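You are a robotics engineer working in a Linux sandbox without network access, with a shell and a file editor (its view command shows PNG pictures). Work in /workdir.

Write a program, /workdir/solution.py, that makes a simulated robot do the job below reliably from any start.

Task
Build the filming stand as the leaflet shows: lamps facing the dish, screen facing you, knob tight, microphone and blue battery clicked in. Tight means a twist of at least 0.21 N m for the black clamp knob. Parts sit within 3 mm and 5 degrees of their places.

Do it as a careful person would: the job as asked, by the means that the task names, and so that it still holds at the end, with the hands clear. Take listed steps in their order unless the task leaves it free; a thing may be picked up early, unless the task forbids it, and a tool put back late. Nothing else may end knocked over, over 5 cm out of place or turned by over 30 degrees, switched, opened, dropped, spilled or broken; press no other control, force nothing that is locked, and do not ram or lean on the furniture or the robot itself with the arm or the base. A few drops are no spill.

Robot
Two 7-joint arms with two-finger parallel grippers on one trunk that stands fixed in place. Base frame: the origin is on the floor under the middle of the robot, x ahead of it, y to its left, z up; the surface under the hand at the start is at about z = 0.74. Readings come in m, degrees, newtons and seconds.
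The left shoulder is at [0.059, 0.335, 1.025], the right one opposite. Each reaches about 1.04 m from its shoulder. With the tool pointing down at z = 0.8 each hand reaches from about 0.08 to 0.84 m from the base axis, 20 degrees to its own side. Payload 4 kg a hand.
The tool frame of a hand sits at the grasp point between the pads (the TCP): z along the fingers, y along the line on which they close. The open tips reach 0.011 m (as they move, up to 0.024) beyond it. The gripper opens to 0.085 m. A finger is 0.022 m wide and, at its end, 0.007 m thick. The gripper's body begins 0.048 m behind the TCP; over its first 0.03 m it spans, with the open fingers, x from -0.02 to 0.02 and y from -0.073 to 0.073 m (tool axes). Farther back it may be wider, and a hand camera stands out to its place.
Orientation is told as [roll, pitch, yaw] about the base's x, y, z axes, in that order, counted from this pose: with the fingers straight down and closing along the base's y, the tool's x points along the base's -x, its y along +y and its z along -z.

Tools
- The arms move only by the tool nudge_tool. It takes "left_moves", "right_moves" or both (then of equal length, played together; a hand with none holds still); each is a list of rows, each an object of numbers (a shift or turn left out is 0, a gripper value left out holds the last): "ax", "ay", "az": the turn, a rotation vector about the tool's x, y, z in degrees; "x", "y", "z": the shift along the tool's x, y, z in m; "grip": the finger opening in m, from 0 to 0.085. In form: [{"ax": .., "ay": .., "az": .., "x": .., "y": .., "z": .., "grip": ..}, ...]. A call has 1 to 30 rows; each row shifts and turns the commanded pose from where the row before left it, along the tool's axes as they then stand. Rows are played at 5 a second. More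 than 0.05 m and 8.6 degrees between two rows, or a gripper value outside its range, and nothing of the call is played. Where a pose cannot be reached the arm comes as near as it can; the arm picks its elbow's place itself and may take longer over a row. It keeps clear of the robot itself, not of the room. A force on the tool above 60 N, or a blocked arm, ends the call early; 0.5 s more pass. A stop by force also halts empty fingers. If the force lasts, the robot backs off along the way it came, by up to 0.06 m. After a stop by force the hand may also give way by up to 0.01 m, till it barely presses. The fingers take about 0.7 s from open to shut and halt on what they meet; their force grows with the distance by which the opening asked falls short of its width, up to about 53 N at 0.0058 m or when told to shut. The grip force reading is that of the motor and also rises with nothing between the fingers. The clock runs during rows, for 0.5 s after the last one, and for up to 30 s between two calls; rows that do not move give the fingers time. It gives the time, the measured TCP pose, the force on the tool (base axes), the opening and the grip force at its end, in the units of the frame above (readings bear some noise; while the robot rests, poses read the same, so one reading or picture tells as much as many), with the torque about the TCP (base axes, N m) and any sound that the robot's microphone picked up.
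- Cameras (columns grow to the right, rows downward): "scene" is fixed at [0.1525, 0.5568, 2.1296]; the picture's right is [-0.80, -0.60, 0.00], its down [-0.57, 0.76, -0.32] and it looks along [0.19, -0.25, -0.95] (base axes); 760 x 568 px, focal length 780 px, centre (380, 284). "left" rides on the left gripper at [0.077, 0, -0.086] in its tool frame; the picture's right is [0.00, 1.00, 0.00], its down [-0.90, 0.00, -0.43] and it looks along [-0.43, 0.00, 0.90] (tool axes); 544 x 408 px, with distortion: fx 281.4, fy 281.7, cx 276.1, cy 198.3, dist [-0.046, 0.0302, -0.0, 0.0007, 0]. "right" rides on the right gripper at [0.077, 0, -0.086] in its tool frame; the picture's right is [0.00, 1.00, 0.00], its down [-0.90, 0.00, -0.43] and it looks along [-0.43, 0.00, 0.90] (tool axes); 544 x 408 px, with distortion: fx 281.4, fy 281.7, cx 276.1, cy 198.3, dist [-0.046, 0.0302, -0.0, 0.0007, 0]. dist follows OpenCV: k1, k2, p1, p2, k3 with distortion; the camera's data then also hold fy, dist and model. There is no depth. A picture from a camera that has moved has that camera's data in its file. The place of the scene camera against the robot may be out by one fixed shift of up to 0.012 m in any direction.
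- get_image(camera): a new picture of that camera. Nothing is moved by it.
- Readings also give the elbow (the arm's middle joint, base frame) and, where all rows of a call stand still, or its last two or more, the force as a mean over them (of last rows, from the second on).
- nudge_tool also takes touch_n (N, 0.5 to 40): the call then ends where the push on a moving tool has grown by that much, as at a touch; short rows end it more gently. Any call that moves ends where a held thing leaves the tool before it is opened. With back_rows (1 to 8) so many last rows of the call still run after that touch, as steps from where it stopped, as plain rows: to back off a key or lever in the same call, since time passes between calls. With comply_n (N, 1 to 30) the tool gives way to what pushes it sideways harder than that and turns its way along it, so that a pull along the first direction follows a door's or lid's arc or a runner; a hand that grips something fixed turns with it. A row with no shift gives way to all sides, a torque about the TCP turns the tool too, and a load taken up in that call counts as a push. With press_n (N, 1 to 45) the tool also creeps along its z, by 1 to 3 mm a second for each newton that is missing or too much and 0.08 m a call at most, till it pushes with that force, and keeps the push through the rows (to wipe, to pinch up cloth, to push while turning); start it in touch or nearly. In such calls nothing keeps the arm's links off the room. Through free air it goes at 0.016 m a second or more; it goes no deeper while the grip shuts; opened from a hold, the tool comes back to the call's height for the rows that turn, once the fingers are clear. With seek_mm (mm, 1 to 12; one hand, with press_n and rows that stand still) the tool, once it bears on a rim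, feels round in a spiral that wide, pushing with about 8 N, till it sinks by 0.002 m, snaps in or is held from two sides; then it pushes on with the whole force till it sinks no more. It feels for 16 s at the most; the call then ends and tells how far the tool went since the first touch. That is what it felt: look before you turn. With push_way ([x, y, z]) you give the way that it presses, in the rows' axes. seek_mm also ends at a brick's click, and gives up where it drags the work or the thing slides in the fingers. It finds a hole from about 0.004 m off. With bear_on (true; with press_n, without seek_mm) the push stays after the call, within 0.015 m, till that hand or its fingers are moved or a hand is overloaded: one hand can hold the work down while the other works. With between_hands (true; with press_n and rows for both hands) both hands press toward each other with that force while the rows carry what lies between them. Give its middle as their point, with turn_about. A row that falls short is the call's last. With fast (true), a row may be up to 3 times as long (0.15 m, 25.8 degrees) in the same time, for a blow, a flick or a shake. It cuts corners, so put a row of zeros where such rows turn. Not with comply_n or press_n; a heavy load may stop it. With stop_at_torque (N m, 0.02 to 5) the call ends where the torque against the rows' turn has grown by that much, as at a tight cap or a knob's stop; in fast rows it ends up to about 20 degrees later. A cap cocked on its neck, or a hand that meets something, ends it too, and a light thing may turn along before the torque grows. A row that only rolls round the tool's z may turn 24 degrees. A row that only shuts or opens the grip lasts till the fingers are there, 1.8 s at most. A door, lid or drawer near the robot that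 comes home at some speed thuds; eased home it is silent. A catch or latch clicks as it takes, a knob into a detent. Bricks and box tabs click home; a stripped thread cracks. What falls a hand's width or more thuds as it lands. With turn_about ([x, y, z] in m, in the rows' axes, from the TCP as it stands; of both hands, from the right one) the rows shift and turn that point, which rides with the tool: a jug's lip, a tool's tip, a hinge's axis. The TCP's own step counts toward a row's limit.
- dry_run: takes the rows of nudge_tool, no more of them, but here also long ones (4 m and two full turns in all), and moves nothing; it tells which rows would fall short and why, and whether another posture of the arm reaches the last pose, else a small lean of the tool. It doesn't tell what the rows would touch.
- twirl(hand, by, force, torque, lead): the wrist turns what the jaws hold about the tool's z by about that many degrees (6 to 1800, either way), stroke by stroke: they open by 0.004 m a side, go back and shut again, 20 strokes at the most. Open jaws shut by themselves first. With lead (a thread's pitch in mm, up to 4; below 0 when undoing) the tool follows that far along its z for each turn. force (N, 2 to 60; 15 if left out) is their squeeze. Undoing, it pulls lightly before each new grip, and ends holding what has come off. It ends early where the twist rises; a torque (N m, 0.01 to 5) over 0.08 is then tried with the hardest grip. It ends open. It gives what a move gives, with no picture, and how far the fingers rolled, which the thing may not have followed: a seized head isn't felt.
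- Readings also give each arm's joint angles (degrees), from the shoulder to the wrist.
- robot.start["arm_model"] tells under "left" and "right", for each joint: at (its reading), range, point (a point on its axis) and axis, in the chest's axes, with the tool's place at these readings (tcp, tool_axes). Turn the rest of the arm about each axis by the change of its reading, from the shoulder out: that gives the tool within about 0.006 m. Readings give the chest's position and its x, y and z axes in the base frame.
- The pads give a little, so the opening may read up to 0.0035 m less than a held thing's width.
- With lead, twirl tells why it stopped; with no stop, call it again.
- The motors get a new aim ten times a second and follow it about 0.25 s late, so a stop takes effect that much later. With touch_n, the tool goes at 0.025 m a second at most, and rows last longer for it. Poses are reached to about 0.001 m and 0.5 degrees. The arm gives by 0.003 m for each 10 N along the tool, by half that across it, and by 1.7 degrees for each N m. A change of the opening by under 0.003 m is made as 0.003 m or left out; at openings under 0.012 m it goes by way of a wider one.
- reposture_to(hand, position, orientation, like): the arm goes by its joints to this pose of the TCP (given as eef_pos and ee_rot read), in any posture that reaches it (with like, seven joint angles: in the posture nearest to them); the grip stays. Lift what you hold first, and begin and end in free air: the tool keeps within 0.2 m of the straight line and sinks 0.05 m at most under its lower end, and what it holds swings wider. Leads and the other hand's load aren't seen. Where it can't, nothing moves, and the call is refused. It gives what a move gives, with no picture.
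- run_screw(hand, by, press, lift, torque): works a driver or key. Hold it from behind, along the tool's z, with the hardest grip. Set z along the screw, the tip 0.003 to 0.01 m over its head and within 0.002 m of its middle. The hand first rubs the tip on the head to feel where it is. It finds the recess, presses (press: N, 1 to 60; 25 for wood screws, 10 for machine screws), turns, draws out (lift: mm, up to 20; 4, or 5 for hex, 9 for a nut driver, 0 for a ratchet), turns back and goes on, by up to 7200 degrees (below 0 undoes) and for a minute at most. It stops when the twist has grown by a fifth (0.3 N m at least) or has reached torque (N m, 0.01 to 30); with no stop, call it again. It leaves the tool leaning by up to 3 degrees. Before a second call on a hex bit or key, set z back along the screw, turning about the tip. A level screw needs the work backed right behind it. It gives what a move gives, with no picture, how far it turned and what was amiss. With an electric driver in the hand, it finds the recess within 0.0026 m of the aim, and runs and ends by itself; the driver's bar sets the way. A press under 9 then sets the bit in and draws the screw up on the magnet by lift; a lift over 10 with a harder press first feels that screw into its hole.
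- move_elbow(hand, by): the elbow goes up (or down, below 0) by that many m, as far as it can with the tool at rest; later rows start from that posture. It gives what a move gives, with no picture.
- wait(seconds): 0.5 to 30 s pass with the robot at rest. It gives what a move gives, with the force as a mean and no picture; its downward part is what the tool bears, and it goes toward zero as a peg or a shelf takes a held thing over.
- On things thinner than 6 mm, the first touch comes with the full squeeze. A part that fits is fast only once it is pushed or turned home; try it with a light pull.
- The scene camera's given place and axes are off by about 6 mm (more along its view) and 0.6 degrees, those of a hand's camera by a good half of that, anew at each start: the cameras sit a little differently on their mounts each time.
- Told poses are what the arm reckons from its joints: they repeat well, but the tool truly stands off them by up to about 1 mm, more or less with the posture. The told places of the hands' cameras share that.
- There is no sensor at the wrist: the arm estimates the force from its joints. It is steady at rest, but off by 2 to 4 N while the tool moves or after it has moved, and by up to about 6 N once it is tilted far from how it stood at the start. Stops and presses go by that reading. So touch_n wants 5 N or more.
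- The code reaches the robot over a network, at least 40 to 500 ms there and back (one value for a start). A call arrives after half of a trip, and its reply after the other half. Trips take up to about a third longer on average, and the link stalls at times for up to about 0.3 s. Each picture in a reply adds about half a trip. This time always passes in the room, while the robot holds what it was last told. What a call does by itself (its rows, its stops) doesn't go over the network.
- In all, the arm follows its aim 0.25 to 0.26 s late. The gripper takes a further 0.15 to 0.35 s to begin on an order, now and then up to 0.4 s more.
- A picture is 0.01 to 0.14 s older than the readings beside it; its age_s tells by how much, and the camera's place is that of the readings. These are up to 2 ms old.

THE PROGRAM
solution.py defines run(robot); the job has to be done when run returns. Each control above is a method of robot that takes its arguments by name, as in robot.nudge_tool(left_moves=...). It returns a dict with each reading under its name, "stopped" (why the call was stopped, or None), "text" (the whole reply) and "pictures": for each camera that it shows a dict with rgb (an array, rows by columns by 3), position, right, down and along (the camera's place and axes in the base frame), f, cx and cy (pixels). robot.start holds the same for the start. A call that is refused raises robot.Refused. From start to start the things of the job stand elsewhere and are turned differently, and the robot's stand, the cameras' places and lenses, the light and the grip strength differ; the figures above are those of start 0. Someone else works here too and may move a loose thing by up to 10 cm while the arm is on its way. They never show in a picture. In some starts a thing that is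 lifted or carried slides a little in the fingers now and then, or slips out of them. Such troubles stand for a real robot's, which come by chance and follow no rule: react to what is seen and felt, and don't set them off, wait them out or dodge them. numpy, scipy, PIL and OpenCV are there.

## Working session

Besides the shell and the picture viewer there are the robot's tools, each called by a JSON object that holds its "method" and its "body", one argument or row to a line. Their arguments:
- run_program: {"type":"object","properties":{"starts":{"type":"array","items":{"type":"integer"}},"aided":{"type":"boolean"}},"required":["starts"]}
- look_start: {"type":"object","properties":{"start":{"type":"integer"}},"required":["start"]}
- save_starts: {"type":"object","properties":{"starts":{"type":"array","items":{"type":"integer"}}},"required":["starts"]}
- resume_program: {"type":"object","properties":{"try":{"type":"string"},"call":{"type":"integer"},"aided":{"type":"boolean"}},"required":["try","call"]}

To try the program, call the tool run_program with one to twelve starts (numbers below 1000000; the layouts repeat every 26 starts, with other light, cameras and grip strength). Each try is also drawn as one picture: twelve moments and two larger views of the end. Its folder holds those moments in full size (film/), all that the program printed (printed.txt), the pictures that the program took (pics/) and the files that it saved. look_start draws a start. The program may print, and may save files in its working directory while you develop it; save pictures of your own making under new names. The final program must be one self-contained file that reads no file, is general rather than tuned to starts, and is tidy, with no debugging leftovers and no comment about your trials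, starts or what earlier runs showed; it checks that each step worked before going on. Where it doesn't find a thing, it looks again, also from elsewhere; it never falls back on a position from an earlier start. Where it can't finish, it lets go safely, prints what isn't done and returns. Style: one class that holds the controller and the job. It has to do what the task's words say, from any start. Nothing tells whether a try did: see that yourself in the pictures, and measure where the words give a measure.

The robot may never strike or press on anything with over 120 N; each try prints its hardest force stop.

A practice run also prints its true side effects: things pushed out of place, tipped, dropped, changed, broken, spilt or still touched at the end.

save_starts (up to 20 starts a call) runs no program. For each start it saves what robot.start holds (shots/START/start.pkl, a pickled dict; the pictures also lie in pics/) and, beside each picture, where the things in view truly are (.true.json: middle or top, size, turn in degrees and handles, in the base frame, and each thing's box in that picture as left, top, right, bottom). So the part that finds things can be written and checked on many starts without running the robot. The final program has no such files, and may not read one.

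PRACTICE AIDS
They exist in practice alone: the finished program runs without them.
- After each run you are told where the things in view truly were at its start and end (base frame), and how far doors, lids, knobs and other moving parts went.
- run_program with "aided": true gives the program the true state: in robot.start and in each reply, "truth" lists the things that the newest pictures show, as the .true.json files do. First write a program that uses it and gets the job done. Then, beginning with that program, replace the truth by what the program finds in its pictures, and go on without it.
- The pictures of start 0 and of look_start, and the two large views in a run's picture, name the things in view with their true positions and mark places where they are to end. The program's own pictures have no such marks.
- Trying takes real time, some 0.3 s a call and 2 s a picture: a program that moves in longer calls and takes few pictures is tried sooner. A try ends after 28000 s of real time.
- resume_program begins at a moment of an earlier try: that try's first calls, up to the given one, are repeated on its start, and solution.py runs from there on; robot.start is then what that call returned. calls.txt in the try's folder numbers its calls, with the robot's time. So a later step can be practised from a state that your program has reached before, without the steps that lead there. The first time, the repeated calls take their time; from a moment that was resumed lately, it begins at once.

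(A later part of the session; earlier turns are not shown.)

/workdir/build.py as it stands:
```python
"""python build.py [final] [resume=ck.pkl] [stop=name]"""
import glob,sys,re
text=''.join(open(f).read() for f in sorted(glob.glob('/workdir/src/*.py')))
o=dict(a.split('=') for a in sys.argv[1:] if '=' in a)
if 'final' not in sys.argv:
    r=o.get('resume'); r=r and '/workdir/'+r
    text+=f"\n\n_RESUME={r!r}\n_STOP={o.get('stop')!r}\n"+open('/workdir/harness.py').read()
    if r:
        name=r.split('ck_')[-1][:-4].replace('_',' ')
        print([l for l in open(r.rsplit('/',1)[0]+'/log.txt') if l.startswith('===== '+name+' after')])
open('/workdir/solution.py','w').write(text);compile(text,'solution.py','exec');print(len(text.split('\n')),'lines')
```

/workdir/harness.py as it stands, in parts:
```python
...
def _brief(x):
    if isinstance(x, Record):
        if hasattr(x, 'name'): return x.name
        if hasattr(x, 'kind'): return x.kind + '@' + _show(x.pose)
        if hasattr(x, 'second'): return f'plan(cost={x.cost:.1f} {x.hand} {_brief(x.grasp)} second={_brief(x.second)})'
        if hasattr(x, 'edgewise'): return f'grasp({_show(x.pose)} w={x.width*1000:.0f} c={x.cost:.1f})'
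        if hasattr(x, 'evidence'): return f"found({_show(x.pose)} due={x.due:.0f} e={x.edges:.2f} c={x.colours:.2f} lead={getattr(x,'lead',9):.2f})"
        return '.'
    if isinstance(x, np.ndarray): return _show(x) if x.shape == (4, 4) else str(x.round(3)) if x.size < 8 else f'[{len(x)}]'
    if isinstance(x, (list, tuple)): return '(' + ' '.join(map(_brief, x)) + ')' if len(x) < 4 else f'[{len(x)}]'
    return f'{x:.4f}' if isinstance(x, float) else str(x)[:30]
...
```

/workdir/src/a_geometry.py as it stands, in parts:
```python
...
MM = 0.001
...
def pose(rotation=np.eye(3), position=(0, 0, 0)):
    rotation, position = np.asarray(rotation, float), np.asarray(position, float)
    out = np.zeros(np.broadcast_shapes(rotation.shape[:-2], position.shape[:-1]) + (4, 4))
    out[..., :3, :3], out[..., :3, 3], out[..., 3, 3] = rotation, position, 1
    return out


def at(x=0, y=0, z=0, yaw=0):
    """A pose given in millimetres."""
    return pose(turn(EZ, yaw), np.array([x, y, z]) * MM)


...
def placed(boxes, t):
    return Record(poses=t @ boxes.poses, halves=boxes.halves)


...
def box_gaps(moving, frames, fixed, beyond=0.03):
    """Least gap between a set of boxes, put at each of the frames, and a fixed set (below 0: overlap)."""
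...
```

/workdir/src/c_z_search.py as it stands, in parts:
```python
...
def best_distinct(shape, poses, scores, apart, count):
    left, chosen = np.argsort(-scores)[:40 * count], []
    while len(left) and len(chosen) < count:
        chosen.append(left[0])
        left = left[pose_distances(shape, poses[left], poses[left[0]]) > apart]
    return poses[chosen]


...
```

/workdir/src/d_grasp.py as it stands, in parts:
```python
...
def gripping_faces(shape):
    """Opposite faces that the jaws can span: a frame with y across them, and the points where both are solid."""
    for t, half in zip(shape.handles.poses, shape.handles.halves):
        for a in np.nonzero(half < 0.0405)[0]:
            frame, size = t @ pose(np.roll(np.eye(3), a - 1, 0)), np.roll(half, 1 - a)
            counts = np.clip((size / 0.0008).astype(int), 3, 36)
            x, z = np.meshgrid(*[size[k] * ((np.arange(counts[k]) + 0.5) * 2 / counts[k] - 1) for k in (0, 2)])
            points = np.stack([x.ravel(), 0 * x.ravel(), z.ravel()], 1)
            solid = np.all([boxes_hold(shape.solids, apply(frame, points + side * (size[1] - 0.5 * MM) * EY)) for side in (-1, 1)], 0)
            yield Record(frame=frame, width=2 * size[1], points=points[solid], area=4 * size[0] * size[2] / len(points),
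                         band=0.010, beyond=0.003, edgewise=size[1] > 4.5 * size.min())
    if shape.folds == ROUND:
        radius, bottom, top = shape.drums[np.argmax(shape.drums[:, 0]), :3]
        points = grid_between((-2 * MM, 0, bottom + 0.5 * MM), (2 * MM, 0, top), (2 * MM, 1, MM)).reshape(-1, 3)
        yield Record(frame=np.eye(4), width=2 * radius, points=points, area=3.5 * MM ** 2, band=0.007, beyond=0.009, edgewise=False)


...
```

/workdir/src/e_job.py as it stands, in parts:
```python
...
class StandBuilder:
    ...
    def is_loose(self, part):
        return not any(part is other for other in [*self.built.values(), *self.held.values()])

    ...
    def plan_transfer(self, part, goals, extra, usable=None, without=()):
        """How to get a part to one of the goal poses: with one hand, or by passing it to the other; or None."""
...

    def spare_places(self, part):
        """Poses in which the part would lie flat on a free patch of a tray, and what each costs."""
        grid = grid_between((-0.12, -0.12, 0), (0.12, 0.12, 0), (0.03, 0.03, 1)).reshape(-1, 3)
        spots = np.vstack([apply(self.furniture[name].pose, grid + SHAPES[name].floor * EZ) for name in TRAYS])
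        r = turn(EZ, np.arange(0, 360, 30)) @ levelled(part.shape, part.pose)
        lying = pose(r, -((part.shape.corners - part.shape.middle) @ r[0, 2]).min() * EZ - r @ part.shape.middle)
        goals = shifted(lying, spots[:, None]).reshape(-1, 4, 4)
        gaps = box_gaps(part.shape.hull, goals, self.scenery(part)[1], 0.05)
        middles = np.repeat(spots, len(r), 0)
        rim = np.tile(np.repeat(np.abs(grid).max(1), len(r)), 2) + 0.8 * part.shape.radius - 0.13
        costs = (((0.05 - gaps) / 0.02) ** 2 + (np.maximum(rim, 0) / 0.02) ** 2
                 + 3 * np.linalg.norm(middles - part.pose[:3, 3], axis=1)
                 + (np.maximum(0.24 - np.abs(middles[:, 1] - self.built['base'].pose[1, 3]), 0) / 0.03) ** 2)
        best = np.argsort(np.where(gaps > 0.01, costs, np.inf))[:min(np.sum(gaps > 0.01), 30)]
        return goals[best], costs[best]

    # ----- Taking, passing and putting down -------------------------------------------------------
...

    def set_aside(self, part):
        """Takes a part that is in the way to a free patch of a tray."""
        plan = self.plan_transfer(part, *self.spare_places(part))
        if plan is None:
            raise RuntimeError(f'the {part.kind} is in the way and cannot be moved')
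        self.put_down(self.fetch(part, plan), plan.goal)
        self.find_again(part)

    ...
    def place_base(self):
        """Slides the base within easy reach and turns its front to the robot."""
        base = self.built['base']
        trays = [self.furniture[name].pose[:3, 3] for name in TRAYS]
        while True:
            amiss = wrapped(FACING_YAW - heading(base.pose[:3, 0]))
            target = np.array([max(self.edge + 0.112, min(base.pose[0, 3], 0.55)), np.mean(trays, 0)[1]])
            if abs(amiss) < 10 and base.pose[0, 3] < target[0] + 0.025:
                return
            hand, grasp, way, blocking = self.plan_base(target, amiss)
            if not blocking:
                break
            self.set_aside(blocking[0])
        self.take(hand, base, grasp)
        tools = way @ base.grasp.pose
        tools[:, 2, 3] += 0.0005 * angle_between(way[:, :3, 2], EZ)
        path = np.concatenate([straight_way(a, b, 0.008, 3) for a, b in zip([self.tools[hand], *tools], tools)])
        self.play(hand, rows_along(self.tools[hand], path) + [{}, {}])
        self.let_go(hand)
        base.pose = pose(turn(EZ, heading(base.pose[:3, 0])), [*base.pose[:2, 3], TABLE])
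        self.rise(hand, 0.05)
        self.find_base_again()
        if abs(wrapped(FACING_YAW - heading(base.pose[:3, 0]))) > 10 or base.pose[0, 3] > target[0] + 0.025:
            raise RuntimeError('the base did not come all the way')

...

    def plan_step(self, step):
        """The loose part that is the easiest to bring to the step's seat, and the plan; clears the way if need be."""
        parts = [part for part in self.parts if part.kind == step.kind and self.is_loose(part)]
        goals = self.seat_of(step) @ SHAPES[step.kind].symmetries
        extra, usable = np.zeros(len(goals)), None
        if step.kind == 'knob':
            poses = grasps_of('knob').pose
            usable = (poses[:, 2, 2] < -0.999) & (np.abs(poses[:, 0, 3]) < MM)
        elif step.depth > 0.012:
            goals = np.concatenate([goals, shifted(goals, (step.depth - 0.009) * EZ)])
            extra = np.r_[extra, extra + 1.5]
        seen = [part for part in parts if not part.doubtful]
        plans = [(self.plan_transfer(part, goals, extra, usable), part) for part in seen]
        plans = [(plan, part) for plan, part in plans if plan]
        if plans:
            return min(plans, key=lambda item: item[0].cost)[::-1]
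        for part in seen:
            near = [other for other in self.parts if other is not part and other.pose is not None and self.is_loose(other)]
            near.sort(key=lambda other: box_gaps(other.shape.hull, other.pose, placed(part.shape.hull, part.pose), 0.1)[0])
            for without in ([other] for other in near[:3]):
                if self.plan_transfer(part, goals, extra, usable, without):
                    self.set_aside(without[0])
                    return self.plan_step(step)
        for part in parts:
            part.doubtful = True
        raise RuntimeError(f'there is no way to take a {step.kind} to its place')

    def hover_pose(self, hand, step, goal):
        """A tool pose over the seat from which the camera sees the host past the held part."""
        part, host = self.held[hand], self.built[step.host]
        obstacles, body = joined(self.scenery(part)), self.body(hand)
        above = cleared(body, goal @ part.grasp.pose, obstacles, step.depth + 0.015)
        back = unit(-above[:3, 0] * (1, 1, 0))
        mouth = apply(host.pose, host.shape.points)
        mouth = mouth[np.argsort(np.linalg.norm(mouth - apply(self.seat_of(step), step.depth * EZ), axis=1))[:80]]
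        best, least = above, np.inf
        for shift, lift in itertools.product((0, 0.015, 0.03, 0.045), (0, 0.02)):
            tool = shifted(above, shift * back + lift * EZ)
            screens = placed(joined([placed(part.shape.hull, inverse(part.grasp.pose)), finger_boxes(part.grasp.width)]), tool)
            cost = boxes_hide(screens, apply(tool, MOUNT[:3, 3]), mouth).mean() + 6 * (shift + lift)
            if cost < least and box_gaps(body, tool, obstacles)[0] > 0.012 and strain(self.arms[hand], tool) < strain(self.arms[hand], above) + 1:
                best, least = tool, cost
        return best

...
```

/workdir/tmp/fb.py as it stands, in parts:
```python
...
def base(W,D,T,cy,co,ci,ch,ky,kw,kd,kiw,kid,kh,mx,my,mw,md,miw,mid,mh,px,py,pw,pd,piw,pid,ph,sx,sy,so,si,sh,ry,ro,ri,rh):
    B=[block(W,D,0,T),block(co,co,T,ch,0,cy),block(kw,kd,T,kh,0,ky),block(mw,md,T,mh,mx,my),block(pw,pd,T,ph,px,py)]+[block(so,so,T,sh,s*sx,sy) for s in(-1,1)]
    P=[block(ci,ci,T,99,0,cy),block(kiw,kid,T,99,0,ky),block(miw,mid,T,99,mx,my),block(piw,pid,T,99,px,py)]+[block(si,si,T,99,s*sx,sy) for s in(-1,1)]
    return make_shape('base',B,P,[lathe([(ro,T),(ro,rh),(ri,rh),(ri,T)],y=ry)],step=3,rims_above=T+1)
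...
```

```bash
cd /workdir && python - <<'E'
p='/workdir/src/d_grasp.py';s=open(p).read()
s=s.replace("""        yield Record(frame=np.eye(4), width=2 * radius, points=points, area=3.5 * MM ** 2, band=0.007, beyond=0.009, edgewise=False)
""","""        for yaw in (0, 90):
            yield Record(frame=at(yaw=yaw), width=2 * radius, points=points, area=3.5 * MM ** 2,
                         band=0.007, beyond=0.009, edgewise=False)
""")
open(p,'w').write(s)
p='/workdir/src/e_job.py';s=open(p).read()
s=s.replace("usable = (poses[:, 2, 2] < -0.999) & (np.abs(poses[:, 0, 3]) < MM)","usable = (poses[:, 2, 2] < -0.999) & (np.linalg.norm(poses[:, :2, 3], axis=1) < MM)")
s=s.replace("min(base.pose[0, 3], 0.55)","min(base.pose[0, 3], 0.52)")
s=s.replace("""        best = np.argsort(np.where(gaps > 0.01, costs, np.inf))[:min(np.sum(gaps > 0.01), 30)]
        return goals[best], costs[best]
""","""        best = np.argsort(np.where(gaps > 0.01, costs, np.inf))[:min(np.sum(gaps > 0.01), most)]
        return goals[best], costs[best]
""")
s=s.replace("def spare_places(self, part):","def spare_places(self, part, most=30):")
s=s.replace('''    def set_aside(self, part):
        """Takes a part that is in the way to a free patch of a tray."""
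        plan = self.plan_transfer(part, *self.spare_places(part))
''','''    def set_aside(self, part, plan=None):
        """Takes a part that is in the way, or lies badly, to a free patch of a tray."""
        plan = plan or self.plan_transfer(part, *self.spare_places(part))
''')
a=s.index("        seen = [part for part in parts if not part.doubtful]");b=s.index("    def hover_pose")
s=s[:a]+'''        planner = functools.partial(self.plan_transfer, goals=goals, extra=extra, usable=usable)
        seen = [part for part in parts if not part.doubtful]
        plans = sorted(((planner(part), part) for part in seen), key=lambda item: item[0].cost if item[0] else np.inf)
        for plan, part in plans:
            if plan and (plan.cost < 12 or detours == 0):
                return part, plan
            relay = detours and self.plan_relay(part, planner, plan.cost - 5 if plan else np.inf)
            if relay:
                self.set_aside(part, relay)
                return self.plan_step(step, detours - 1)
            if plan:
                return part, plan
        for part in seen if detours else ():
            near = [other for other in self.parts if other is not part and other.pose is not None and self.is_loose(other)]
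            near.sort(key=lambda other: box_gaps(other.shape.hull, other.pose, placed(part.shape.hull, part.pose), 0.1)[0])
            for other in near[:3]:
                if planner(part, without=[other]) or self.plan_transfer(part, *self.spare_places(part), without=[other]):
                    self.set_aside(other)
                    return self.plan_step(step, detours - 1)
        for part in parts:
            part.doubtful = True
        raise RuntimeError(f'there is no way to take a {step.kind} to its place')

    def plan_relay(self, part, planner, most):
        """A plan that lays the part down where the planner then finds a cheaper way for it, or None."""
        goals, extra = self.spare_places(part, 600)
        was, best = part.pose, None
        for goal in best_distinct(part.shape, goals, -extra, 0.08, 12):
            first = self.plan_transfer(part, goal[None], 0)
            part.pose = goal
            then = first and planner(part)
            part.pose = was
            if then and first.cost + then.cost < most:
                best, most = first, first.cost + then.cost
            if most < 9:
                break
        return best

'''+s[b:]
s=s.replace("def plan_step(self, step):","def plan_step(self, step, detours=3):")
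open(p,'w').write(s)
E
(timeout 500 python tmp/sim.py 014_start27 014_start34 > tmp/o1.txt 2>&1 &  timeout 500 python tmp/sim.py 014_start32 014_start33 > tmp/o2.txt 2>&1; wait); cat tmp/o1.txt tmp/o2.txt | uniq | sed -E 's/reflector card.*boom/.../' | cut -c1-900; python build.py
```

```text
== 014_start27
The filming stand is built.
base[2s r c3 t10/14 aside yellow battery] ...[2s l c1 t0/0] knob[0s l c1 t12/0] microphone[1s r c5 t45/44] camera[1s r c1 t0/0] windshield[1s r c1 t4/14] blue battery[11s r c4 t14/15 aside blue battery r> c7 t0/0] clock 647 calls 323
== 014_start34
The filming stand is built.
base[0s ] ...[0s l c0 t0/0] knob[0s l c2 t0/0] microphone[2s r> c6 t1/14] camera[0s r c1 t0/0] windshield[1s r c1 t14/14] blue battery[1s r> c8 t14/0] clock 585 calls 297
== 014_start32
The filming stand is built.
base[1s ] ...[2s l c1 t0/0] knob[1s l c1 t1/0] microphone[2s r> c6 t11/14] camera[1s r c1 t0/0] windshield[1s r c1 t15/15] blue battery[2s r c1 t1/0 aside blue battery r> c7 t0/0] clock 642 calls 310
== 014_start33
The filming stand is built.
base[0s ] ...[0s l c0 t0/0] knob[0s l c1 t0/0] microphone[3s r c2 t15/14 aside microphone r c5 t59/30] camera[0s r c1 t0/0] windshield[1s r c1 t14/14] blue battery[10s r c4 t4/29 aside blue battery r> c7 t0/0] clock 602 calls 305
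2472 lines
```

{"method": "run_program", "body": {
  "starts": [26,31,30]
}}

```text
start 26: the program ran to its end; ended at 396 s after 223 calls; force stops 0; side effects: none; picture: runs/015_start26/film.png
truly, at the start (base frame, m): camera stand base middle [0.539, 0.179, 0.772], turned -85.0 degrees; small tasting dish middle [0.326, 0.38, 0.763], turned 42.0 degrees; white reflector card middle [0.518, 0.565, 0.79], turned -90.0 degrees; blue monitor middle [0.518, 0.41, 0.807], turned -90.0 degrees; white power bank middle [0.468, 0.447, 0.792], turned -9.0 degrees; square column middle [0.598, 0.595, 0.843], turned -90.0 degrees; red boom middle [0.45, 0.584, 0.766], turned -11.0 degrees; small black camera middle [0.302, -0.002, 0.766], turned -9.0 degrees; orange windshield middle [0.494, -0.279, 0.768], turned -95.0 degrees; lamp stalk middle [0.598, 0.51, 0.795], turned -90.0 degrees; grey lamp head middle [0.561, -0.084, 0.775], turned -90.0 degrees; yellow lamp battery middle [0.567, -0.165, 0.77], turned -153.0 degrees; lamp diffuser middle [0.603, -0.034, 0.781], turned -91.0 degrees; lamp stalk middle [0.598, 0.45, 0.795], turned -90.0 degrees; grey lamp head middle [0.419, -0.046, 0.775], turned -97.0 degrees; yellow lamp battery middle [0.455, -0.187, 0.77], turned -116.0 degrees
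truly, at the end (base frame, m): camera stand base middle [0.539, 0.179, 0.772], turned -85.0 degrees; small tasting dish middle [0.362, 0.43, 0.763], turned 44.0 degrees; white reflector card middle [0.566, 0.182, 0.795], turned -85.0 degrees; blue monitor middle [0.518, 0.41, 0.807], turned -90.0 degrees; white power bank middle [0.468, 0.447, 0.792], turned -9.0 degrees; square column middle [0.598, 0.595, 0.843], turned -90.0 degrees; red boom middle [0.45, 0.584, 0.766], turned -11.0 degrees; small black camera middle [0.302, -0.002, 0.766], turned -9.0 degrees; orange windshield middle [0.494, -0.279, 0.768], turned -95.0 degrees; lamp stalk middle [0.598, 0.51, 0.795], turned -90.0 degrees; grey lamp head middle [0.561, -0.084, 0.775], turned -90.0 degrees; yellow lamp battery middle [0.567, -0.165, 0.77], turned -153.0 degrees; lamp diffuser middle [0.603, -0.034, 0.781], turned -91.0 degrees; lamp stalk middle [0.598, 0.45, 0.795], turned -90.0 degrees; grey lamp head middle [0.419, -0.046, 0.775], turned -97.0 degrees; yellow lamp battery middle [0.455, -0.187, 0.77], turned -116.0 degrees
dish: the dish does not sit in the hand as it should
dish: the dish does not sit in the hand as it should
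dish: the dish does not sit in the hand as it should
dish: the dish does not sit in the hand as it should
dish: the dish does not sit in the hand as it should
gave up on the dish
Not done: dish, monitor, power bank, left stalk, right stalk, left lamp, right lamp, left diffuser, right diff
troubles=8 calls=223 t=396 real=363 cpu=54

start 31: the program ran to its end; ended at 553 s after 309 calls; force stops 0; side effects: none; picture: runs/015_start31/film.png
truly, at the start (base frame, m): camera stand base middle [0.572, 0.072, 0.772], turned -92.0 degrees; small tasting dish middle [0.458, 0.259, 0.763], turned 65.0 degrees; white reflector card middle [0.568, 0.465, 0.79], turned -90.0 degrees; blue monitor middle [0.568, 0.31, 0.807], turned -90.0 degrees; white power bank middle [0.648, 0.275, 0.792], turned -90.0 degrees; square column middle [0.648, 0.495, 0.843], turned -90.0 degrees; red boom middle [0.466, 0.42, 0.766], turned -23.0 degrees; small black camera middle [0.352, -0.415, 0.766], turned -158.0 degrees; orange windshield middle [0.651, -0.288, 0.768], turned 170.0 degrees; lamp stalk middle [0.648, 0.41, 0.795], turned -90.0 degrees; grey lamp head middle [0.396, -0.127, 0.775], turned -179.0 degrees; yellow lamp battery middle [0.496, -0.428, 0.755], turned -95.0 degrees; lamp diffuser middle [0.636, -0.134, 0.781], turned -89.0 degrees; lamp stalk middle [0.648, 0.35, 0.795], turned -90.0 degrees; grey lamp head middle [0.582, -0.364, 0.775], turned -118.0 degrees; yellow lamp battery middle [0.592, -0.237, 0.77], turned -44.0 degrees
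truly, at the end (base frame, m): camera stand base middle [0.527, 0.08, 0.772], turned -91.0 degrees; small tasting dish middle [0.497, 0.08, 0.768], turned -3.0 degrees; white reflector card middle [0.553, 0.079, 0.795], turned -91.0 degrees; blue monitor middle [0.6, 0.156, 0.812], turned -91.0 degrees; white power bank middle [0.597, 0.0, 0.797], turned -91.0 degrees; square column middle [0.648, 0.495, 0.843], turned -90.0 degrees; red boom middle [0.466, 0.42, 0.766], turned -23.0 degrees; orange windshield middle [0.651, -0.288, 0.768], turned 170.0 degrees; lamp stalk middle [0.495, -0.019, 0.8], turned -92.0 degrees; grey lamp head middle [0.499, 0.177, 0.85], turned -1.0 degrees; yellow lamp battery middle [0.496, -0.428, 0.755], turned -95.0 degrees; lamp diffuser middle [0.498, 0.165, 0.86], turned -1.0 degrees; lamp stalk middle [0.499, 0.18, 0.8], turned -91.0 degrees; grey lamp head middle [0.494, -0.016, 0.85], turned 178.0 degrees; yellow lamp battery middle [0.592, -0.237, 0.77], turned -44.0 degrees; lamp diffuser middle [0.495, -0.004, 0.86], turned -2.0 degrees
left diffuser: the diffuser does not go into its seat
h*1000:.0f} c={x.cost:.1f})'
                                               ~~~~~^^^^^^^^
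  File "solution.py", line 2381, in _show
    def _show(t): return 'None' if t is None else f"{np.round(t[:3,3]*1000,1)}{np.round(Rotation.from_matrix(t[:3,:3]).as_euler('xyz',degrees=True),1)}"
                                                                                        ~~~~~~~~~~~~~~~~~~~~^^^^^^^^^^
  File "scipy/spatial/transform/_rotation.pyx", line 1128, in scipy.spatial.transform._rotation.Rotation.from_matrix
ValueError: Expected `matrix` to have shape (3, 3) or (N, 3, 3), got (3, 3, 4)

troubles=2 calls=309 t=553 real=593 cpu=50

start 30: the program ran to its end; ended at 941 s after 442 calls; force stops 0; side effects: none; picture: runs/015_start30/film.png
truly, at the start (base frame, m): camera stand base middle [0.472, 0.0, 0.772], turned 2.0 degrees; small tasting dish middle [0.509, 0.181, 0.763], turned -4.0 degrees; white reflector card middle [0.568, 0.365, 0.79], turned -90.0 degrees; blue monitor middle [0.568, 0.21, 0.807], turned -90.0 degrees; white power bank middle [0.648, 0.175, 0.792], turned -90.0 degrees; square column middle [0.648, 0.395, 0.843], turned -90.0 degrees; red boom middle [0.668, 0.486, 0.756], turned -88.0 degrees; small black camera middle [0.613, -0.486, 0.773], turned -93.0 degrees; orange windshield middle [0.433, -0.378, 0.768], turned 104.0 degrees; lamp stalk middle [0.648, 0.31, 0.795], turned -90.0 degrees; grey lamp head middle [0.404, -0.221, 0.775], turned 32.0 degrees; yellow lamp battery middle [0.683, -0.34, 0.77], turned -163.0 degrees; lamp diffuser middle [0.639, -0.246, 0.781], turned -93.0 degrees; lamp stalk middle [0.648, 0.25, 0.795], turned -90.0 degrees; grey lamp head middle [0.45, -0.518, 0.77], turned -11.0 degrees; yellow lamp battery middle [0.407, -0.292, 0.77], turned 119.0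 degrees
truly, at the end (base frame, m): camera stand base middle [0.482, -0.037, 0.772], turned -83.0 degrees; small tasting dish middle [0.452, -0.041, 0.768], turned 11.0 degrees; white reflector card middle [0.508, -0.034, 0.795], turned -83.0 degrees; blue monitor middle [0.544, 0.049, 0.812], turned -83.0 degrees; white power bank middle [0.563, -0.105, 0.797], turned -82.0 degrees; square column middle [0.551, -0.028, 0.848], turned -83.0 degrees; red boom middle [0.518, -0.032, 0.917], turned -83.0 degrees; small black camera middle [0.611, -0.504, 0.773], turned -86.0 degrees; orange windshield middle [0.42, -0.418, 0.768], turned 111.0 degrees; grey lamp head middle [0.465, -0.137, 0.85], turned -173.0 degrees; yellow lamp battery middle [0.44, 0.061, 0.873], turned 7.0 degrees; lamp diffuser middle [0.441, 0.043, 0.86], turned -173.0 degrees; lamp stalk middle [0.44, 0.058, 0.8], turned -83.0 degrees; grey lamp head middle [0.44, 0.055, 0.85], turned 7.0 degrees; yellow lamp battery middle [0.466, -0.142, 0.873], turned 7.0 degrees; lamp diffuser middle [0.464, -0.125, 0.86], turned 7.0 degrees
base: the base did not come all the way
left lamp: the head is not as it was
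right lamp: the head is not as it was
left diffuser: the diffuser is not as it was
right diffuser: the diffuser is not as it was
right lamp battery: the yellow battery is not as it was
h*1000:.0f} c={x.cost:.1f})'
                                               ~~~~~^^^^^^^^
  File "solution.py", line 2381, in _show
    def _show(t): return 'None' if t is None else f"{np.round(t[:3,3]*1000,1)}{np.round(Rotation.from_matrix(t[:3,:3]).as_euler('xyz',degrees=True),1)}"
                                                                                        ~~~~~~~~~~~~~~~~~~~~^^^^^^^^^^
  File "scipy/spatial/transform/_rotation.pyx", line 1128, in scipy.spatial.transform._rotation.Rotation.from_matrix
ValueError: Expected `matrix` to have shape (3, 3) or (N, 3, 3), got (3, 3, 4)

troubles=8 calls=442 t=941 real=984 cpu=77
```

```bash
cd /workdir && sed -i "s/if hasattr(x, 'edgewise'): return/if hasattr(x, 'edgewise') and x.pose.ndim == 2: return/" harness.py && cat > lg.sh <<'E'
#!/bin/bash
# lg.sh run "step" [maxlines] : compact log of one step
awk -v s="===== $2 after" 'index($0,"=====")==1{p=(index($0,s)==1)} p' /workdir/runs/$1/log.txt | sed -E "s/\{'fast': True\}/F/; s/ q=\[[^]]*\]//; s/ +/ /g; s/\[ /[/g; s/\. / /g; s/\.\]/]/g; s/nudge //; s/the force on the tool changed by as much as was asked/touch/; s/'touch_n': /t/; s/ g=[0-9]+//; s/-0\b/0/g; s/ t=[0-9]+//" | cut -c1-${W:-170} | head -${3:-60}
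E
chmod +x lg.sh; ./lg.sh 015_start26 'reflector card'; ./lg.sh 015_start26 dish 24
```

```text
===== reflector card after call 67 real=129
> plan_transfer card@[517 566.4 750.4][0.4 0.1 -89.9]
< plan_transfer cpu=0.5 plan(cost=0.3 left grasp([10.7 0 73 ][180 0 0] w=4 c=0.2) second=None)
> take left card@[517 566.4 750.4][0.4 0.1 -89.9] grasp([10.7 0 73 ][180 0 0] w=4 c=0.2)
 #68 l n=11 F p=[518.5 555.9 896.6] r=[1 0 90] F=[-1.6 0.5 0.4] w=85.3 
 ~ 0069_001_take_card d=[0.1 0 0 ][0.1 0.1 0 ] due=202 e=0.72 c=0.92
 #70 l n=3 p=[518.3 554.9 898.3] r=[0 0 90] F=[-1.6 0.4 0.5] w=26.0 
 #71 l n=19 {t8} p=[516.8 555 824 ] r=[1 0 90] F=[-1.8 0.2 0 ] w=26.0 
 #72 l n=2 p=[517.5 554.9 824.1] r=[0 0 90] F=[0.3 0.1 0.2] w=4.0 
#73 l n=4 p=[516.9 555.1 855.1] r=[1 0 90] F=[-1.8 -1.3 0 ] w=4.0 
> insert left reflector card [565.1 182.5 755.1][0.1 0 -84.7]
 #74 l n=19 p=[560.7 216.3 856.6] r=[0 0 95] F=[-2 -1.1 0.1] w=4.0 
 ~ 0075_002_see_held_card d=[0 0.2 0.1][0.1 0.3 0 ] due=240 e=0.70 c=0.67
 ~ 0075_003_see_stand_base d=[0.1 0 0 ][0 0 0] due=2667 e=0.72 c=0.81
 #76 l n=4 p=[566 170.8 856.7] r=[0 0 95] F=[0.9 -2 0.5] w=4.0 
 #77 l n=3 {t8} p=[566 171.5 847.3] r=[0 0 96] F=[-1.3 0.6 0 ] w=4.0 
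 ~ 0078_004_see_held_card d=[0 0 0.2][0 0.1 0.1] due=240 e=0.77 c=0.69
 ~ 0078_005_see_stand_base d=[0.2 0.3 0 ][0 0 0] due=2752 e=0.71 c=0.73
 #79 l n=2 p=[566.4 171.8 845.7] r=[0 0 96] F=[-1.3 0.9 0.6] w=4.0 
 > press_in left reflector card [566.4 171.7 828.6][-179.9 0.3 -84.8] [0 0 1] 0.0000
 #80 l n=5 {t6} p=[567.1 171.5 829 ] r=[0 0 95] F=[-3.1 0.5 5.5] w=4.0 
 < press_in cpu=0.0 0.0004
< insert cpu=0.5 0.0004
#81 l n=2 p=[567 171.7 829 ] r=[0 0 96] F=[-1.8 0.9 0.3] w=26.0 
#82 l n=4 p=[566.9 171.5 877.2] r=[0 0 96] F=[-1.3 0.5 0.3] w=26.0 
> see_seated left card@[565.8 182.2 755.5][0.2 0.1 -84.5] reflector card
 #83 l n=2 p=[566.9 171.5 877 ] r=[0 0 96] F=[-1.3 0.5 0.2] w=85.3 
 ~ 0084_006_see_stand_base d=[0 0.2 0 ][0 0 0] due=3320 e=0.72 c=0.81
< see_seated cpu=0.2 0.0001
===== dish after call 84 real=160
> plan_transfer dish@[326.1 381.3 749.6][0.3 0.1 -11.1]
< plan_transfer cpu=0.6 plan(cost=1.4 left grasp([2.3 0 27.7][180 15 0] w=66 c=0.9) second=None)
> take left dish@[326.1 381.3 749.6][0.3 0.1 -7.2] grasp([2.3 0 27.7][180 15 0] w=66 c=0.9)
 #85 l n=9 F p=[328.7 381.8 807.1] r=[0 -15 173] F=[-2.2 -2.5 0.4] w=85.3 
 ~ 0086_007_take_dish d=[0.1 0.7 0.2][0.1 0.1 0.2] due=725 e=0.71 c=0.80
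 #87 l n=3 p=[329.2 380.2 807.3] r=[0 -15 173] F=[-2 -2.1 0.4] w=85.3 
 #88 l n=8 {t8} p=[328.5 379.9 777.8] r=[0 -15 173] F=[-2.1 -2.1 0.7] w=85.3 
 #89 l n=2 p=[328.6 380.2 778.4] r=[0 -15 173] F=[-1.8 -2.5 3.9] w=64.5 
#90 l n=4 p=[328.7 380.6 807.9] r=[0 -15 173] F=[-2 -2.5 0.1] w=64.5 
> insert left dish [509.5 177.4 755 ][0 0.1 5.3]
 #91 l n=9 p=[467.8 173.5 801.8] r=[0 -15 -175] F=[-1.3 -1.4 0.3] w=64.5 
 ~ 0092_008_see_held_dish d=[0.3 0.2 0.6][0.5 0.1 0 ] due=798 e=0.68 c=0.82
 ~ 0092_009_see_stand_base d=[0.2 0.5 0 ][0 0 0.1] due=1557 e=0.60 c=0.91
 #93 l n=4 p=[512.5 178 802.4] r=[0 -15 -175] F=[0.4 -2.2 0.2] w=64.5 
 #94 l n=3 {t8} p=[512.4 177.4 792.2] r=[-1 -15 -174] F=[-1.4 -2.9 0.3] w=64.5 
 ~ 0095_010_see_held_dish d=[0 0 0][0 0 0] due=0 e=0.00 c=0.00
!! dish: the dish does not sit in the hand as it should
> free_hand left
 #96 l n=2 p=[512.2 177.3 802.4] r=[-1 -15 -175] F=[-1.8 -1.6 0.5] w=64.5 
 > put_down left [363 430.9 749.7][0 0 35.2]
 #97 l n=14 p=[363.7 432.3 806.7] r=[0 -15 -145] F=[-1.3 -1.8 0.2] w=64.5 
 #98 l n=11 {t6} p=[364.9 431.7 778.3] r=[0 -15 -145] F=[-1.9 -2.9 2.5] w=64.5 STOP stopped in row 9 (left hand): touch; the commanded pose now lies on the row's line, as
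 #99 l n=2 p=[364.9 431.7 778.3] r=[0 -15 -145] F=[-1.6 -2.9 1.8] w=84.9 
```

```bash
cd /workdir && ./lg.sh 015_start30 base 40; grep -h '~' runs/015_start30/log.txt | sed -E 's/ +/ /g; s/^ ?~ //; s/\[ /[/g; s/\. / /g; s/-0\b/0/g; s/_see//; s/_[0-9]+_/ /' | grep -v stand_base | cut -c1-90
```

```text
===== base after call 65 real=125
> place_base
 > plan_base [0.47 0.02] -92.1776
 < plan_base cpu=0.7 [4]
 > take right base@[471.4 0.4 740.1][0.1 0 2.2] grasp([0 70 57.6][180 0 180] w=30 c=0.2)
 #66 l n=7 F p=[411.3 507.7 1069.2] r=[0 0 90] F=[0.4 -1.5 1.4] w=85.1 
 #67 r n=12 F p=[468.3 70.4 828.2] r=[0 0 2] F=[1.3 0.9 0.3] w=85.1 
 #68 move_ r n=0 {'by': 0.3} p=[468.8 69.7 828.6] r=[0 0 2] F=[1 0 0.1] w=85.1 right hand out of reach, approached as far as the arm can: row 1
 ~ 0069_001_take_base d=[0.6 0.3 0 ][0 0 0] due=3261 e=0.76 c=0.91
 #70 r n=3 p=[469.5 70.2 827.3] r=[0 0 2] F=[1.2 0.4 0 ] w=52.5 
 #71 r n=8 {t8} p=[469.1 70 797.8] r=[0 0 2] F=[0.8 0 1.7] w=52.5 
 #72 r n=2 p=[469.1 69.7 797.7] r=[0 0 2] F=[0.7 0.4 1.9] w=30.4 
 #73 r n=30 p=[546 24.3 821.3] r=[7 0 -53] F=[8.1 1.9 -7.3] w=35.5 
 #74 r n=21 p=[545.3 -21.4 808.2] r=[1 0 -88] F=[0.4 0.1 10.3] w=38.1 
 #75 r n=2 p=[545.1 -20.9 808.2] r=[1 0 -88] F=[0.3 1.4 1.5] w=51.8 
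 #76 r n=4 p=[542 -23.1 848.5] r=[0 0 -90] F=[0 0.3 0.7] w=51.8 
 > find_base_again
 #77 r n=2 p=[542 -23.1 848.3] r=[0 0 -90] F=[0 0.3 0.6] w=85.1 
 #78 r n=5 F p=[465.1 18.9 1002.6] r=[0 -10 -75] F=[2.1 0.2 0.9] w=85.1 
 #80 r n=4 F p=[441 -73 999.2] r=[12 5 -60] F=[1.3 2 1.3] w=85.1 
 #82 r n=5 F p=[516.3 -172.4 956.9] r=[0 35 -75] F=[2.7 1.5 1.2] w=85.1 
!! base: the base did not come all the way
> free_hand left
> free_hand right
> place_base
 > plan_base [0.48 0.02] -25.8511
 < plan_base cpu=0.1 [4]
 > take left base@[483.7 -59.6 740 ][0 0 -64.1] grasp([0 70 57.6][180 0 0] w=30 c=0.2)
 #84 r n=8 F p=[409.4 -552.5 1071.8] r=[0 0 -90] F=[1.1 0.5 1.7] w=85.1 
 #85 l n=11 F p=[546.4 -30.6 829.1] r=[0 0 116] F=[0 -2.7 1.1] w=85.1 
 ~ 0086_002_take_base d=[0 0.8 0 ][0 0 0] due=3329 e=0.83 c=0.75
 #87 l n=3 p=[546 -28.4 827.7] r=[0 0 116] F=[-2.1 -2.2 2.3] w=52.5 
 #88 l n=8 {t8} p=[545.9 -30.1 797.1] r=[0 0 116] F=[0.6 0.3 1.9] w=52.5 
 #89 l n=2 p=[546.1 -30 797.3] r=[0 0 116] F=[0.4 0.7 1.9] w=30.4 
 #90 l n=29 p=[550.4 -24.8 799.1] r=[0 0 92] F=[-6.7 -1.5 2.8] w=32.3 
 #91 l n=2 p=[550.4 -24.6 799.2] r=[0 0 92] F=[-1.4 -1.2 0.4] w=52.8 
 #92 l n=4 p=[553.2 -24.4 848 ] r=[0 0 90] F=[-1.9 0.7 0.1] w=52.8 
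 > find_base_again
 #93 l n=11 F p=[409.8 505.7 1071.7] r=[0 0 90] F=[-1.5 -1.8 2.6] w=52.8 
 #94 r n=11 F p=[481.8 17.9 1002.3] r=[0 -10 -90] F=[0.5 0.2 2.5] w=85.1 
0069 take_base d=[0.6 0.3 0 ][0 0 0.] due=3261 e=0.76 c=0.91
0086 take_base d=[0 0.8 0 ][0 0 0.] due=3329 e=0.83 c=0.75
0103 take_card d=[0.6 0.5 0.1][0.3 0 0.2] due=242 e=0.69 c=0.93
0109 held_card d=[0 0.1 0.1][0 0.2 0.1] due=219 e=0.63 c=0.71
0112 held_card d=[0.1 0.1 0.1][0 0 0.1] due=241 e=0.71 c=0.71
0121 take_dish d=[0.1 0.2 0.1][0.2 0.2 0.1] due=557 e=0.70 c=0.70
0127 held_dish d=[0.1 0.2 0.2][0.5 0.2 0.1] due=770 e=0.82 c=0.81
0130 held_dish d=[0 0 0.1][0.1 0 0.1] due=634 e=0.86 c=0.72
0138 take_monitor d=[0.6 0.3 0.1][0 0.1 0.9] due=207 e=0.66 c=0.95
0144 held_monitor d=[0.6 0.1 -1.1][0 0.2 0.1] due=250 e=0.57 c=0.89
0147 held_monitor d=[0 0.1 0.6][0.1 0.2 0.1] due=249 e=0.66 c=0.88
0155 take_powerbank d=[0.1 0.3 0.4][0.5 0.1 0.1] due=242 e=0.67 c=0.91
0161 held_powerbank d=[0.3 0.5 0 ][0.4 0.2 0 ] due=400 e=0.75 c=0.65
0164 held_powerbank d=[0 0.2 0 ][0.1 0 0.1] due=393 e=0.76 c=0.64
0172 take_stalk d=[0.1 0.1 0.1][0.1 0.1 0.1] due=148 e=0.69 c=0.95
0178 held_stalk d=[0.2 0.1 0.2][0.2 0 0 ] due=187 e=0.71 c=0.25
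0181 held_stalk d=[0.1 0.2 0 ][0.2 0 0 ] due=187 e=0.73 c=0.41
0189 take_stalk d=[0.5 0.8 0 ][0.6 0 0.6] due=147 e=0.73 c=0.96
0195 held_stalk d=[0.6 0.2 0 ][0.3 0.3 0 ] due=193 e=0.54 c=0.20
0198 held_stalk d=[0.3 0.1 0.1][0.1 0.4 0 ] due=188 e=0.64 c=0.16
0208 take_head d=[1.7 -1.5 0.7][0.1 0.2 0.5] due=774 e=0.07 c=0.23
0218 take_head d=[0 0.5 0.2][0.1 0.1 0.1] due=815 e=0.71 c=0.98
0224 held_head d=[0.1 0 0.2][0.5 0.2 0 ] due=1063 e=0.60 c=0.98
0224 stand_stalk d=[0.4 0.1 0 ][0.1 0.2 0.1] due=111 e=0.72 c=0.96
0227 held_head d=[0 0 0.1][0.1 0 0.1] due=1055 e=0.65 c=0.97
0227 stand_stalk d=[0.2 0.1 0 ][0.1 0 0 ] due=37 e=0.54 c=0.94
0233 stand_stalk d=[0.1 0.2 0 ][0 0 0.] due=11 e=0.28 c=0.86
0235 take_head d=[0.2 0 0 ][0 0 0.3] due=864 e=0.05 c=0.17
0245 take_head d=[0.1 0 0.2][0.4 0 0 ] due=824 e=0.66 c=0.97
0252 held_head d=[0.1 0 0 ][0.2 0.1 0 ] due=1099 e=0.51 c=0.98
0252 stand_stalk d=[0.5 0.1 0 ][0 0.2 0 ] due=73 e=0.56 c=0.70
0255 held_head d=[0 0.1 0 ][0.1 0 0 ] due=1099 e=0.51 c=0.96
0255 stand_stalk d=[0.1 0.1 0 ][0 0 0.] due=11 e=0.27 c=0.31
0261 stand_stalk d=[0 0 0.][0 0 0.] due=0 e=0.00 c=0.11
0263 take_diffuser d=[-7.6 -7.6 0.1][0.7 2 7.5] due=261 e=0.23 c=0.69
0279 take_diffuser d=[0.1 0 0 ][0.2 0.2 0.2] due=137 e=0.67 c=0.78
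0287 held_diffuser d=[0.1 0 0.1][0 0.2 0 ] due=115 e=0.69 c=0.61
0287 stand_head d=[0.4 0.7 0 ][0.2 0 0.1] due=490 e=0.70 c=0.89
0290 held_diffuser d=[0.1 0 0.1][0.1 0.1 0.1] due=135 e=0.65 c=0.61
0290 stand_head d=[0.1 0.3 0.1][0.3 0.1 0 ] due=456 e=0.68 c=0.94
0296 stand_head d=[0.1 0.3 0 ][0.2 0 0.2] due=543 e=0.67 c=0.92
0299 take_diffuser d=[1.8 -6.6 0.1][0.4 0.3 0.3] due=127 e=0.19 c=0.57
0315 take_diffuser d=[0.6 0.2 0 ][0.2 0.3 0 ] due=137 e=0.71 c=0.84
0321 held_diffuser d=[0.8 0.1 0.1][0.1 0.7 0.1] due=113 e=0.59 c=0.56
0321 stand_head d=[0.1 0.6 0 ][0.5 0.2 0 ] due=502 e=0.62 c=0.93
0324 held_diffuser d=[0.2 0 0.1][0.1 0.1 0.1] due=131 e=0.57 c=0.58
0324 stand_head d=[0.2 0.1 0 ][0 0.2 0.1] due=453 e=0.58 c=0.95
0330 stand_head d=[0.2 0.5 0.1][0.2 0.3 0.3] due=542 e=0.64 c=0.93
0332 take_yellowbattery d=[0.4 -2.5 0 ][0 0.1 1.7] due=238 e=0.12 c=0.20
0342 take_yellowbattery d=[0.1 0.7 0.2][0.3 0.1 -1.1] due=235 e=0.63 c=0.69
0349 held_yellowbattery d=[0.1 0.6 -1.3][-1.8 0.1 0 ] due=331 e=0.66 c=0.89
0349 stand_head d=[0.3 1.2 0.1][0.5 0 0 ] due=529 e=0.66 c=0.84
0352 held_yellowbattery d=[0 1.5 0.8][1.1 0 0 ] due=327 e=0.66 c=0.95
0352 stand_head d=[0.1 0.2 0 ][0.3 0.1 0 ] due=400 e=0.63 c=0.93
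0359 stand_head d=[0.2 0.1 0 ][0.3 0 0.2] due=451 e=0.55 c=0.91
0361 take_yellowbattery d=[-1.6 2.5 0 ][0 0 0.2] due=236 e=0.05 c=0.00
0372 take_yellowbattery d=[0.2 0.2 0.2][0.1 0 0.2] due=196 e=0.67 c=0.95
0379 held_yellowbattery d=[0.1 -1.5 0.6][0.7 0.2 0.2] due=338 e=0.75 c=0.97
0379 stand_head d=[0.2 0.7 0.1][1.1 0.1 0 ] due=659 e=0.64 c=0.94
0382 held_yellowbattery d=[0.1 0.2 0.2][0.2 0.1 0.1] due=334 e=0.76 c=0.96
0382 stand_head d=[0.1 0 0.1][0.2 0.2 0 ] due=601 e=0.57 c=0.80
0388 stand_head d=[0 0.1 0 ][0 0 0.2] due=601 e=0.54 c=0.68
0391 take_column d=[1.4 0 0.3][0.1 0.5 0.1] due=295 e=0.65 c=0.98
0397 held_column d=[0.6 0.7 0.5][0.3 0.3 0 ] due=364 e=0.58 c=0.65
0400 held_column d=[0.2 0.3 0.5][0.1 0.1 0 ] due=369 e=0.58 c=0.74
0408 take_boom d=[0.3 0.5 0.3][0 0.5 0 ] due=1637 e=0.74 c=0.99
0414 held_boom d=[0 0.3 0.4][0 0 0.1] due=1091 e=0.65 c=0.99
0414 stand_column d=[0 0 0.][0 0 0.] due=0 e=0.00 c=0.00
0417 held_boom d=[0 0 0.1][0 0 0.] due=1090 e=0.66 c=0.99
0417 stand_column d=[0 0.3 0 ][0 0 0.] due=49 e=0.59 c=0.00
0423 stand_column d=[0.1 0.1 0 ][0.1 0.1 0 ] due=89 e=0.40 c=0.58
0425 take_knob d=[0.2 0.1 0 ][0.1 0.7 0 ] due=315 e=0.70 c=0.76
0431 held_knob d=[0.4 0 0.2][0.1 0.5 0 ] due=376 e=0.66 c=0.85
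0431 stand_boom d=[0 0.5 0.1][0.3 0.1 0.1] due=1010 e=0.71 c=0.96
0434 held_knob d=[0.2 0 0.1][0 0.2 0 ] due=377 e=0.64 c=0.86
0434 stand_boom d=[0 0.1 0.1][0.1 0.1 0 ] due=1099 e=0.79 c=0.94
0442 stand_boom d=[0.6 0.1 0 ][-1.3 0 0.7] due=1597 e=0.69 c=0.87
 ~~~~~^^
 ~~~~~~~~~~^^
 ~~~~~~~~~~~~^^^^^^^^^^^^^^^^^^^^^^^^^^^^^^^^^^^^^^^^^^^^^^^^^^^^^^^^^^^^^^
 ~~~~~~~~~~~~~~^^^^^^
 ~~~~~~~^^^^^^
 ~^^^^^^^^^^^^^^^
 ~~~~~~~~~~~~~~~~~^^^^^^^^^^^^^^^^^^^^^^^^^^^^^^^^^^^^^^^^^^^^^^^^^^^^^^^
 ~~~~^^^^^^^^^^^^^^^^^^^^^^^^^^^^^^
 ~~~~~^^^^^^^^
 ~~~~~~~~~~~~~~~~~~~~^^^^^^^^^^
```

```bash
cd /workdir && ls && wc -l src/*.py harness.py dev.py build.py && ls runs | tail -20
```

```text
base_explore.py
build.py
data
dev.py
exp_head.py
fitdims.py
harness.py
lg.sh
mkexp.py
pics
runs
shots
solution.py
src
start0
tmp
util.py
   418 src/a_geometry.py
    70 src/b_parts.py
   265 src/c_vision.py
   337 src/c_z_search.py
   200 src/d_arm.py
   193 src/d_grasp.py
   883 src/e_job.py
   101 harness.py
    45 dev.py
    11 build.py
  2523 total
007_start8
008_start8
009_start8
010_start8
011_start8
012_start26
012_start27
012_start29
012_start35
013_start26
013_start29
014_start27
014_start30
014_start31
014_start32
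014_start33
014_start34
015_start26
015_start30
015_start31
```

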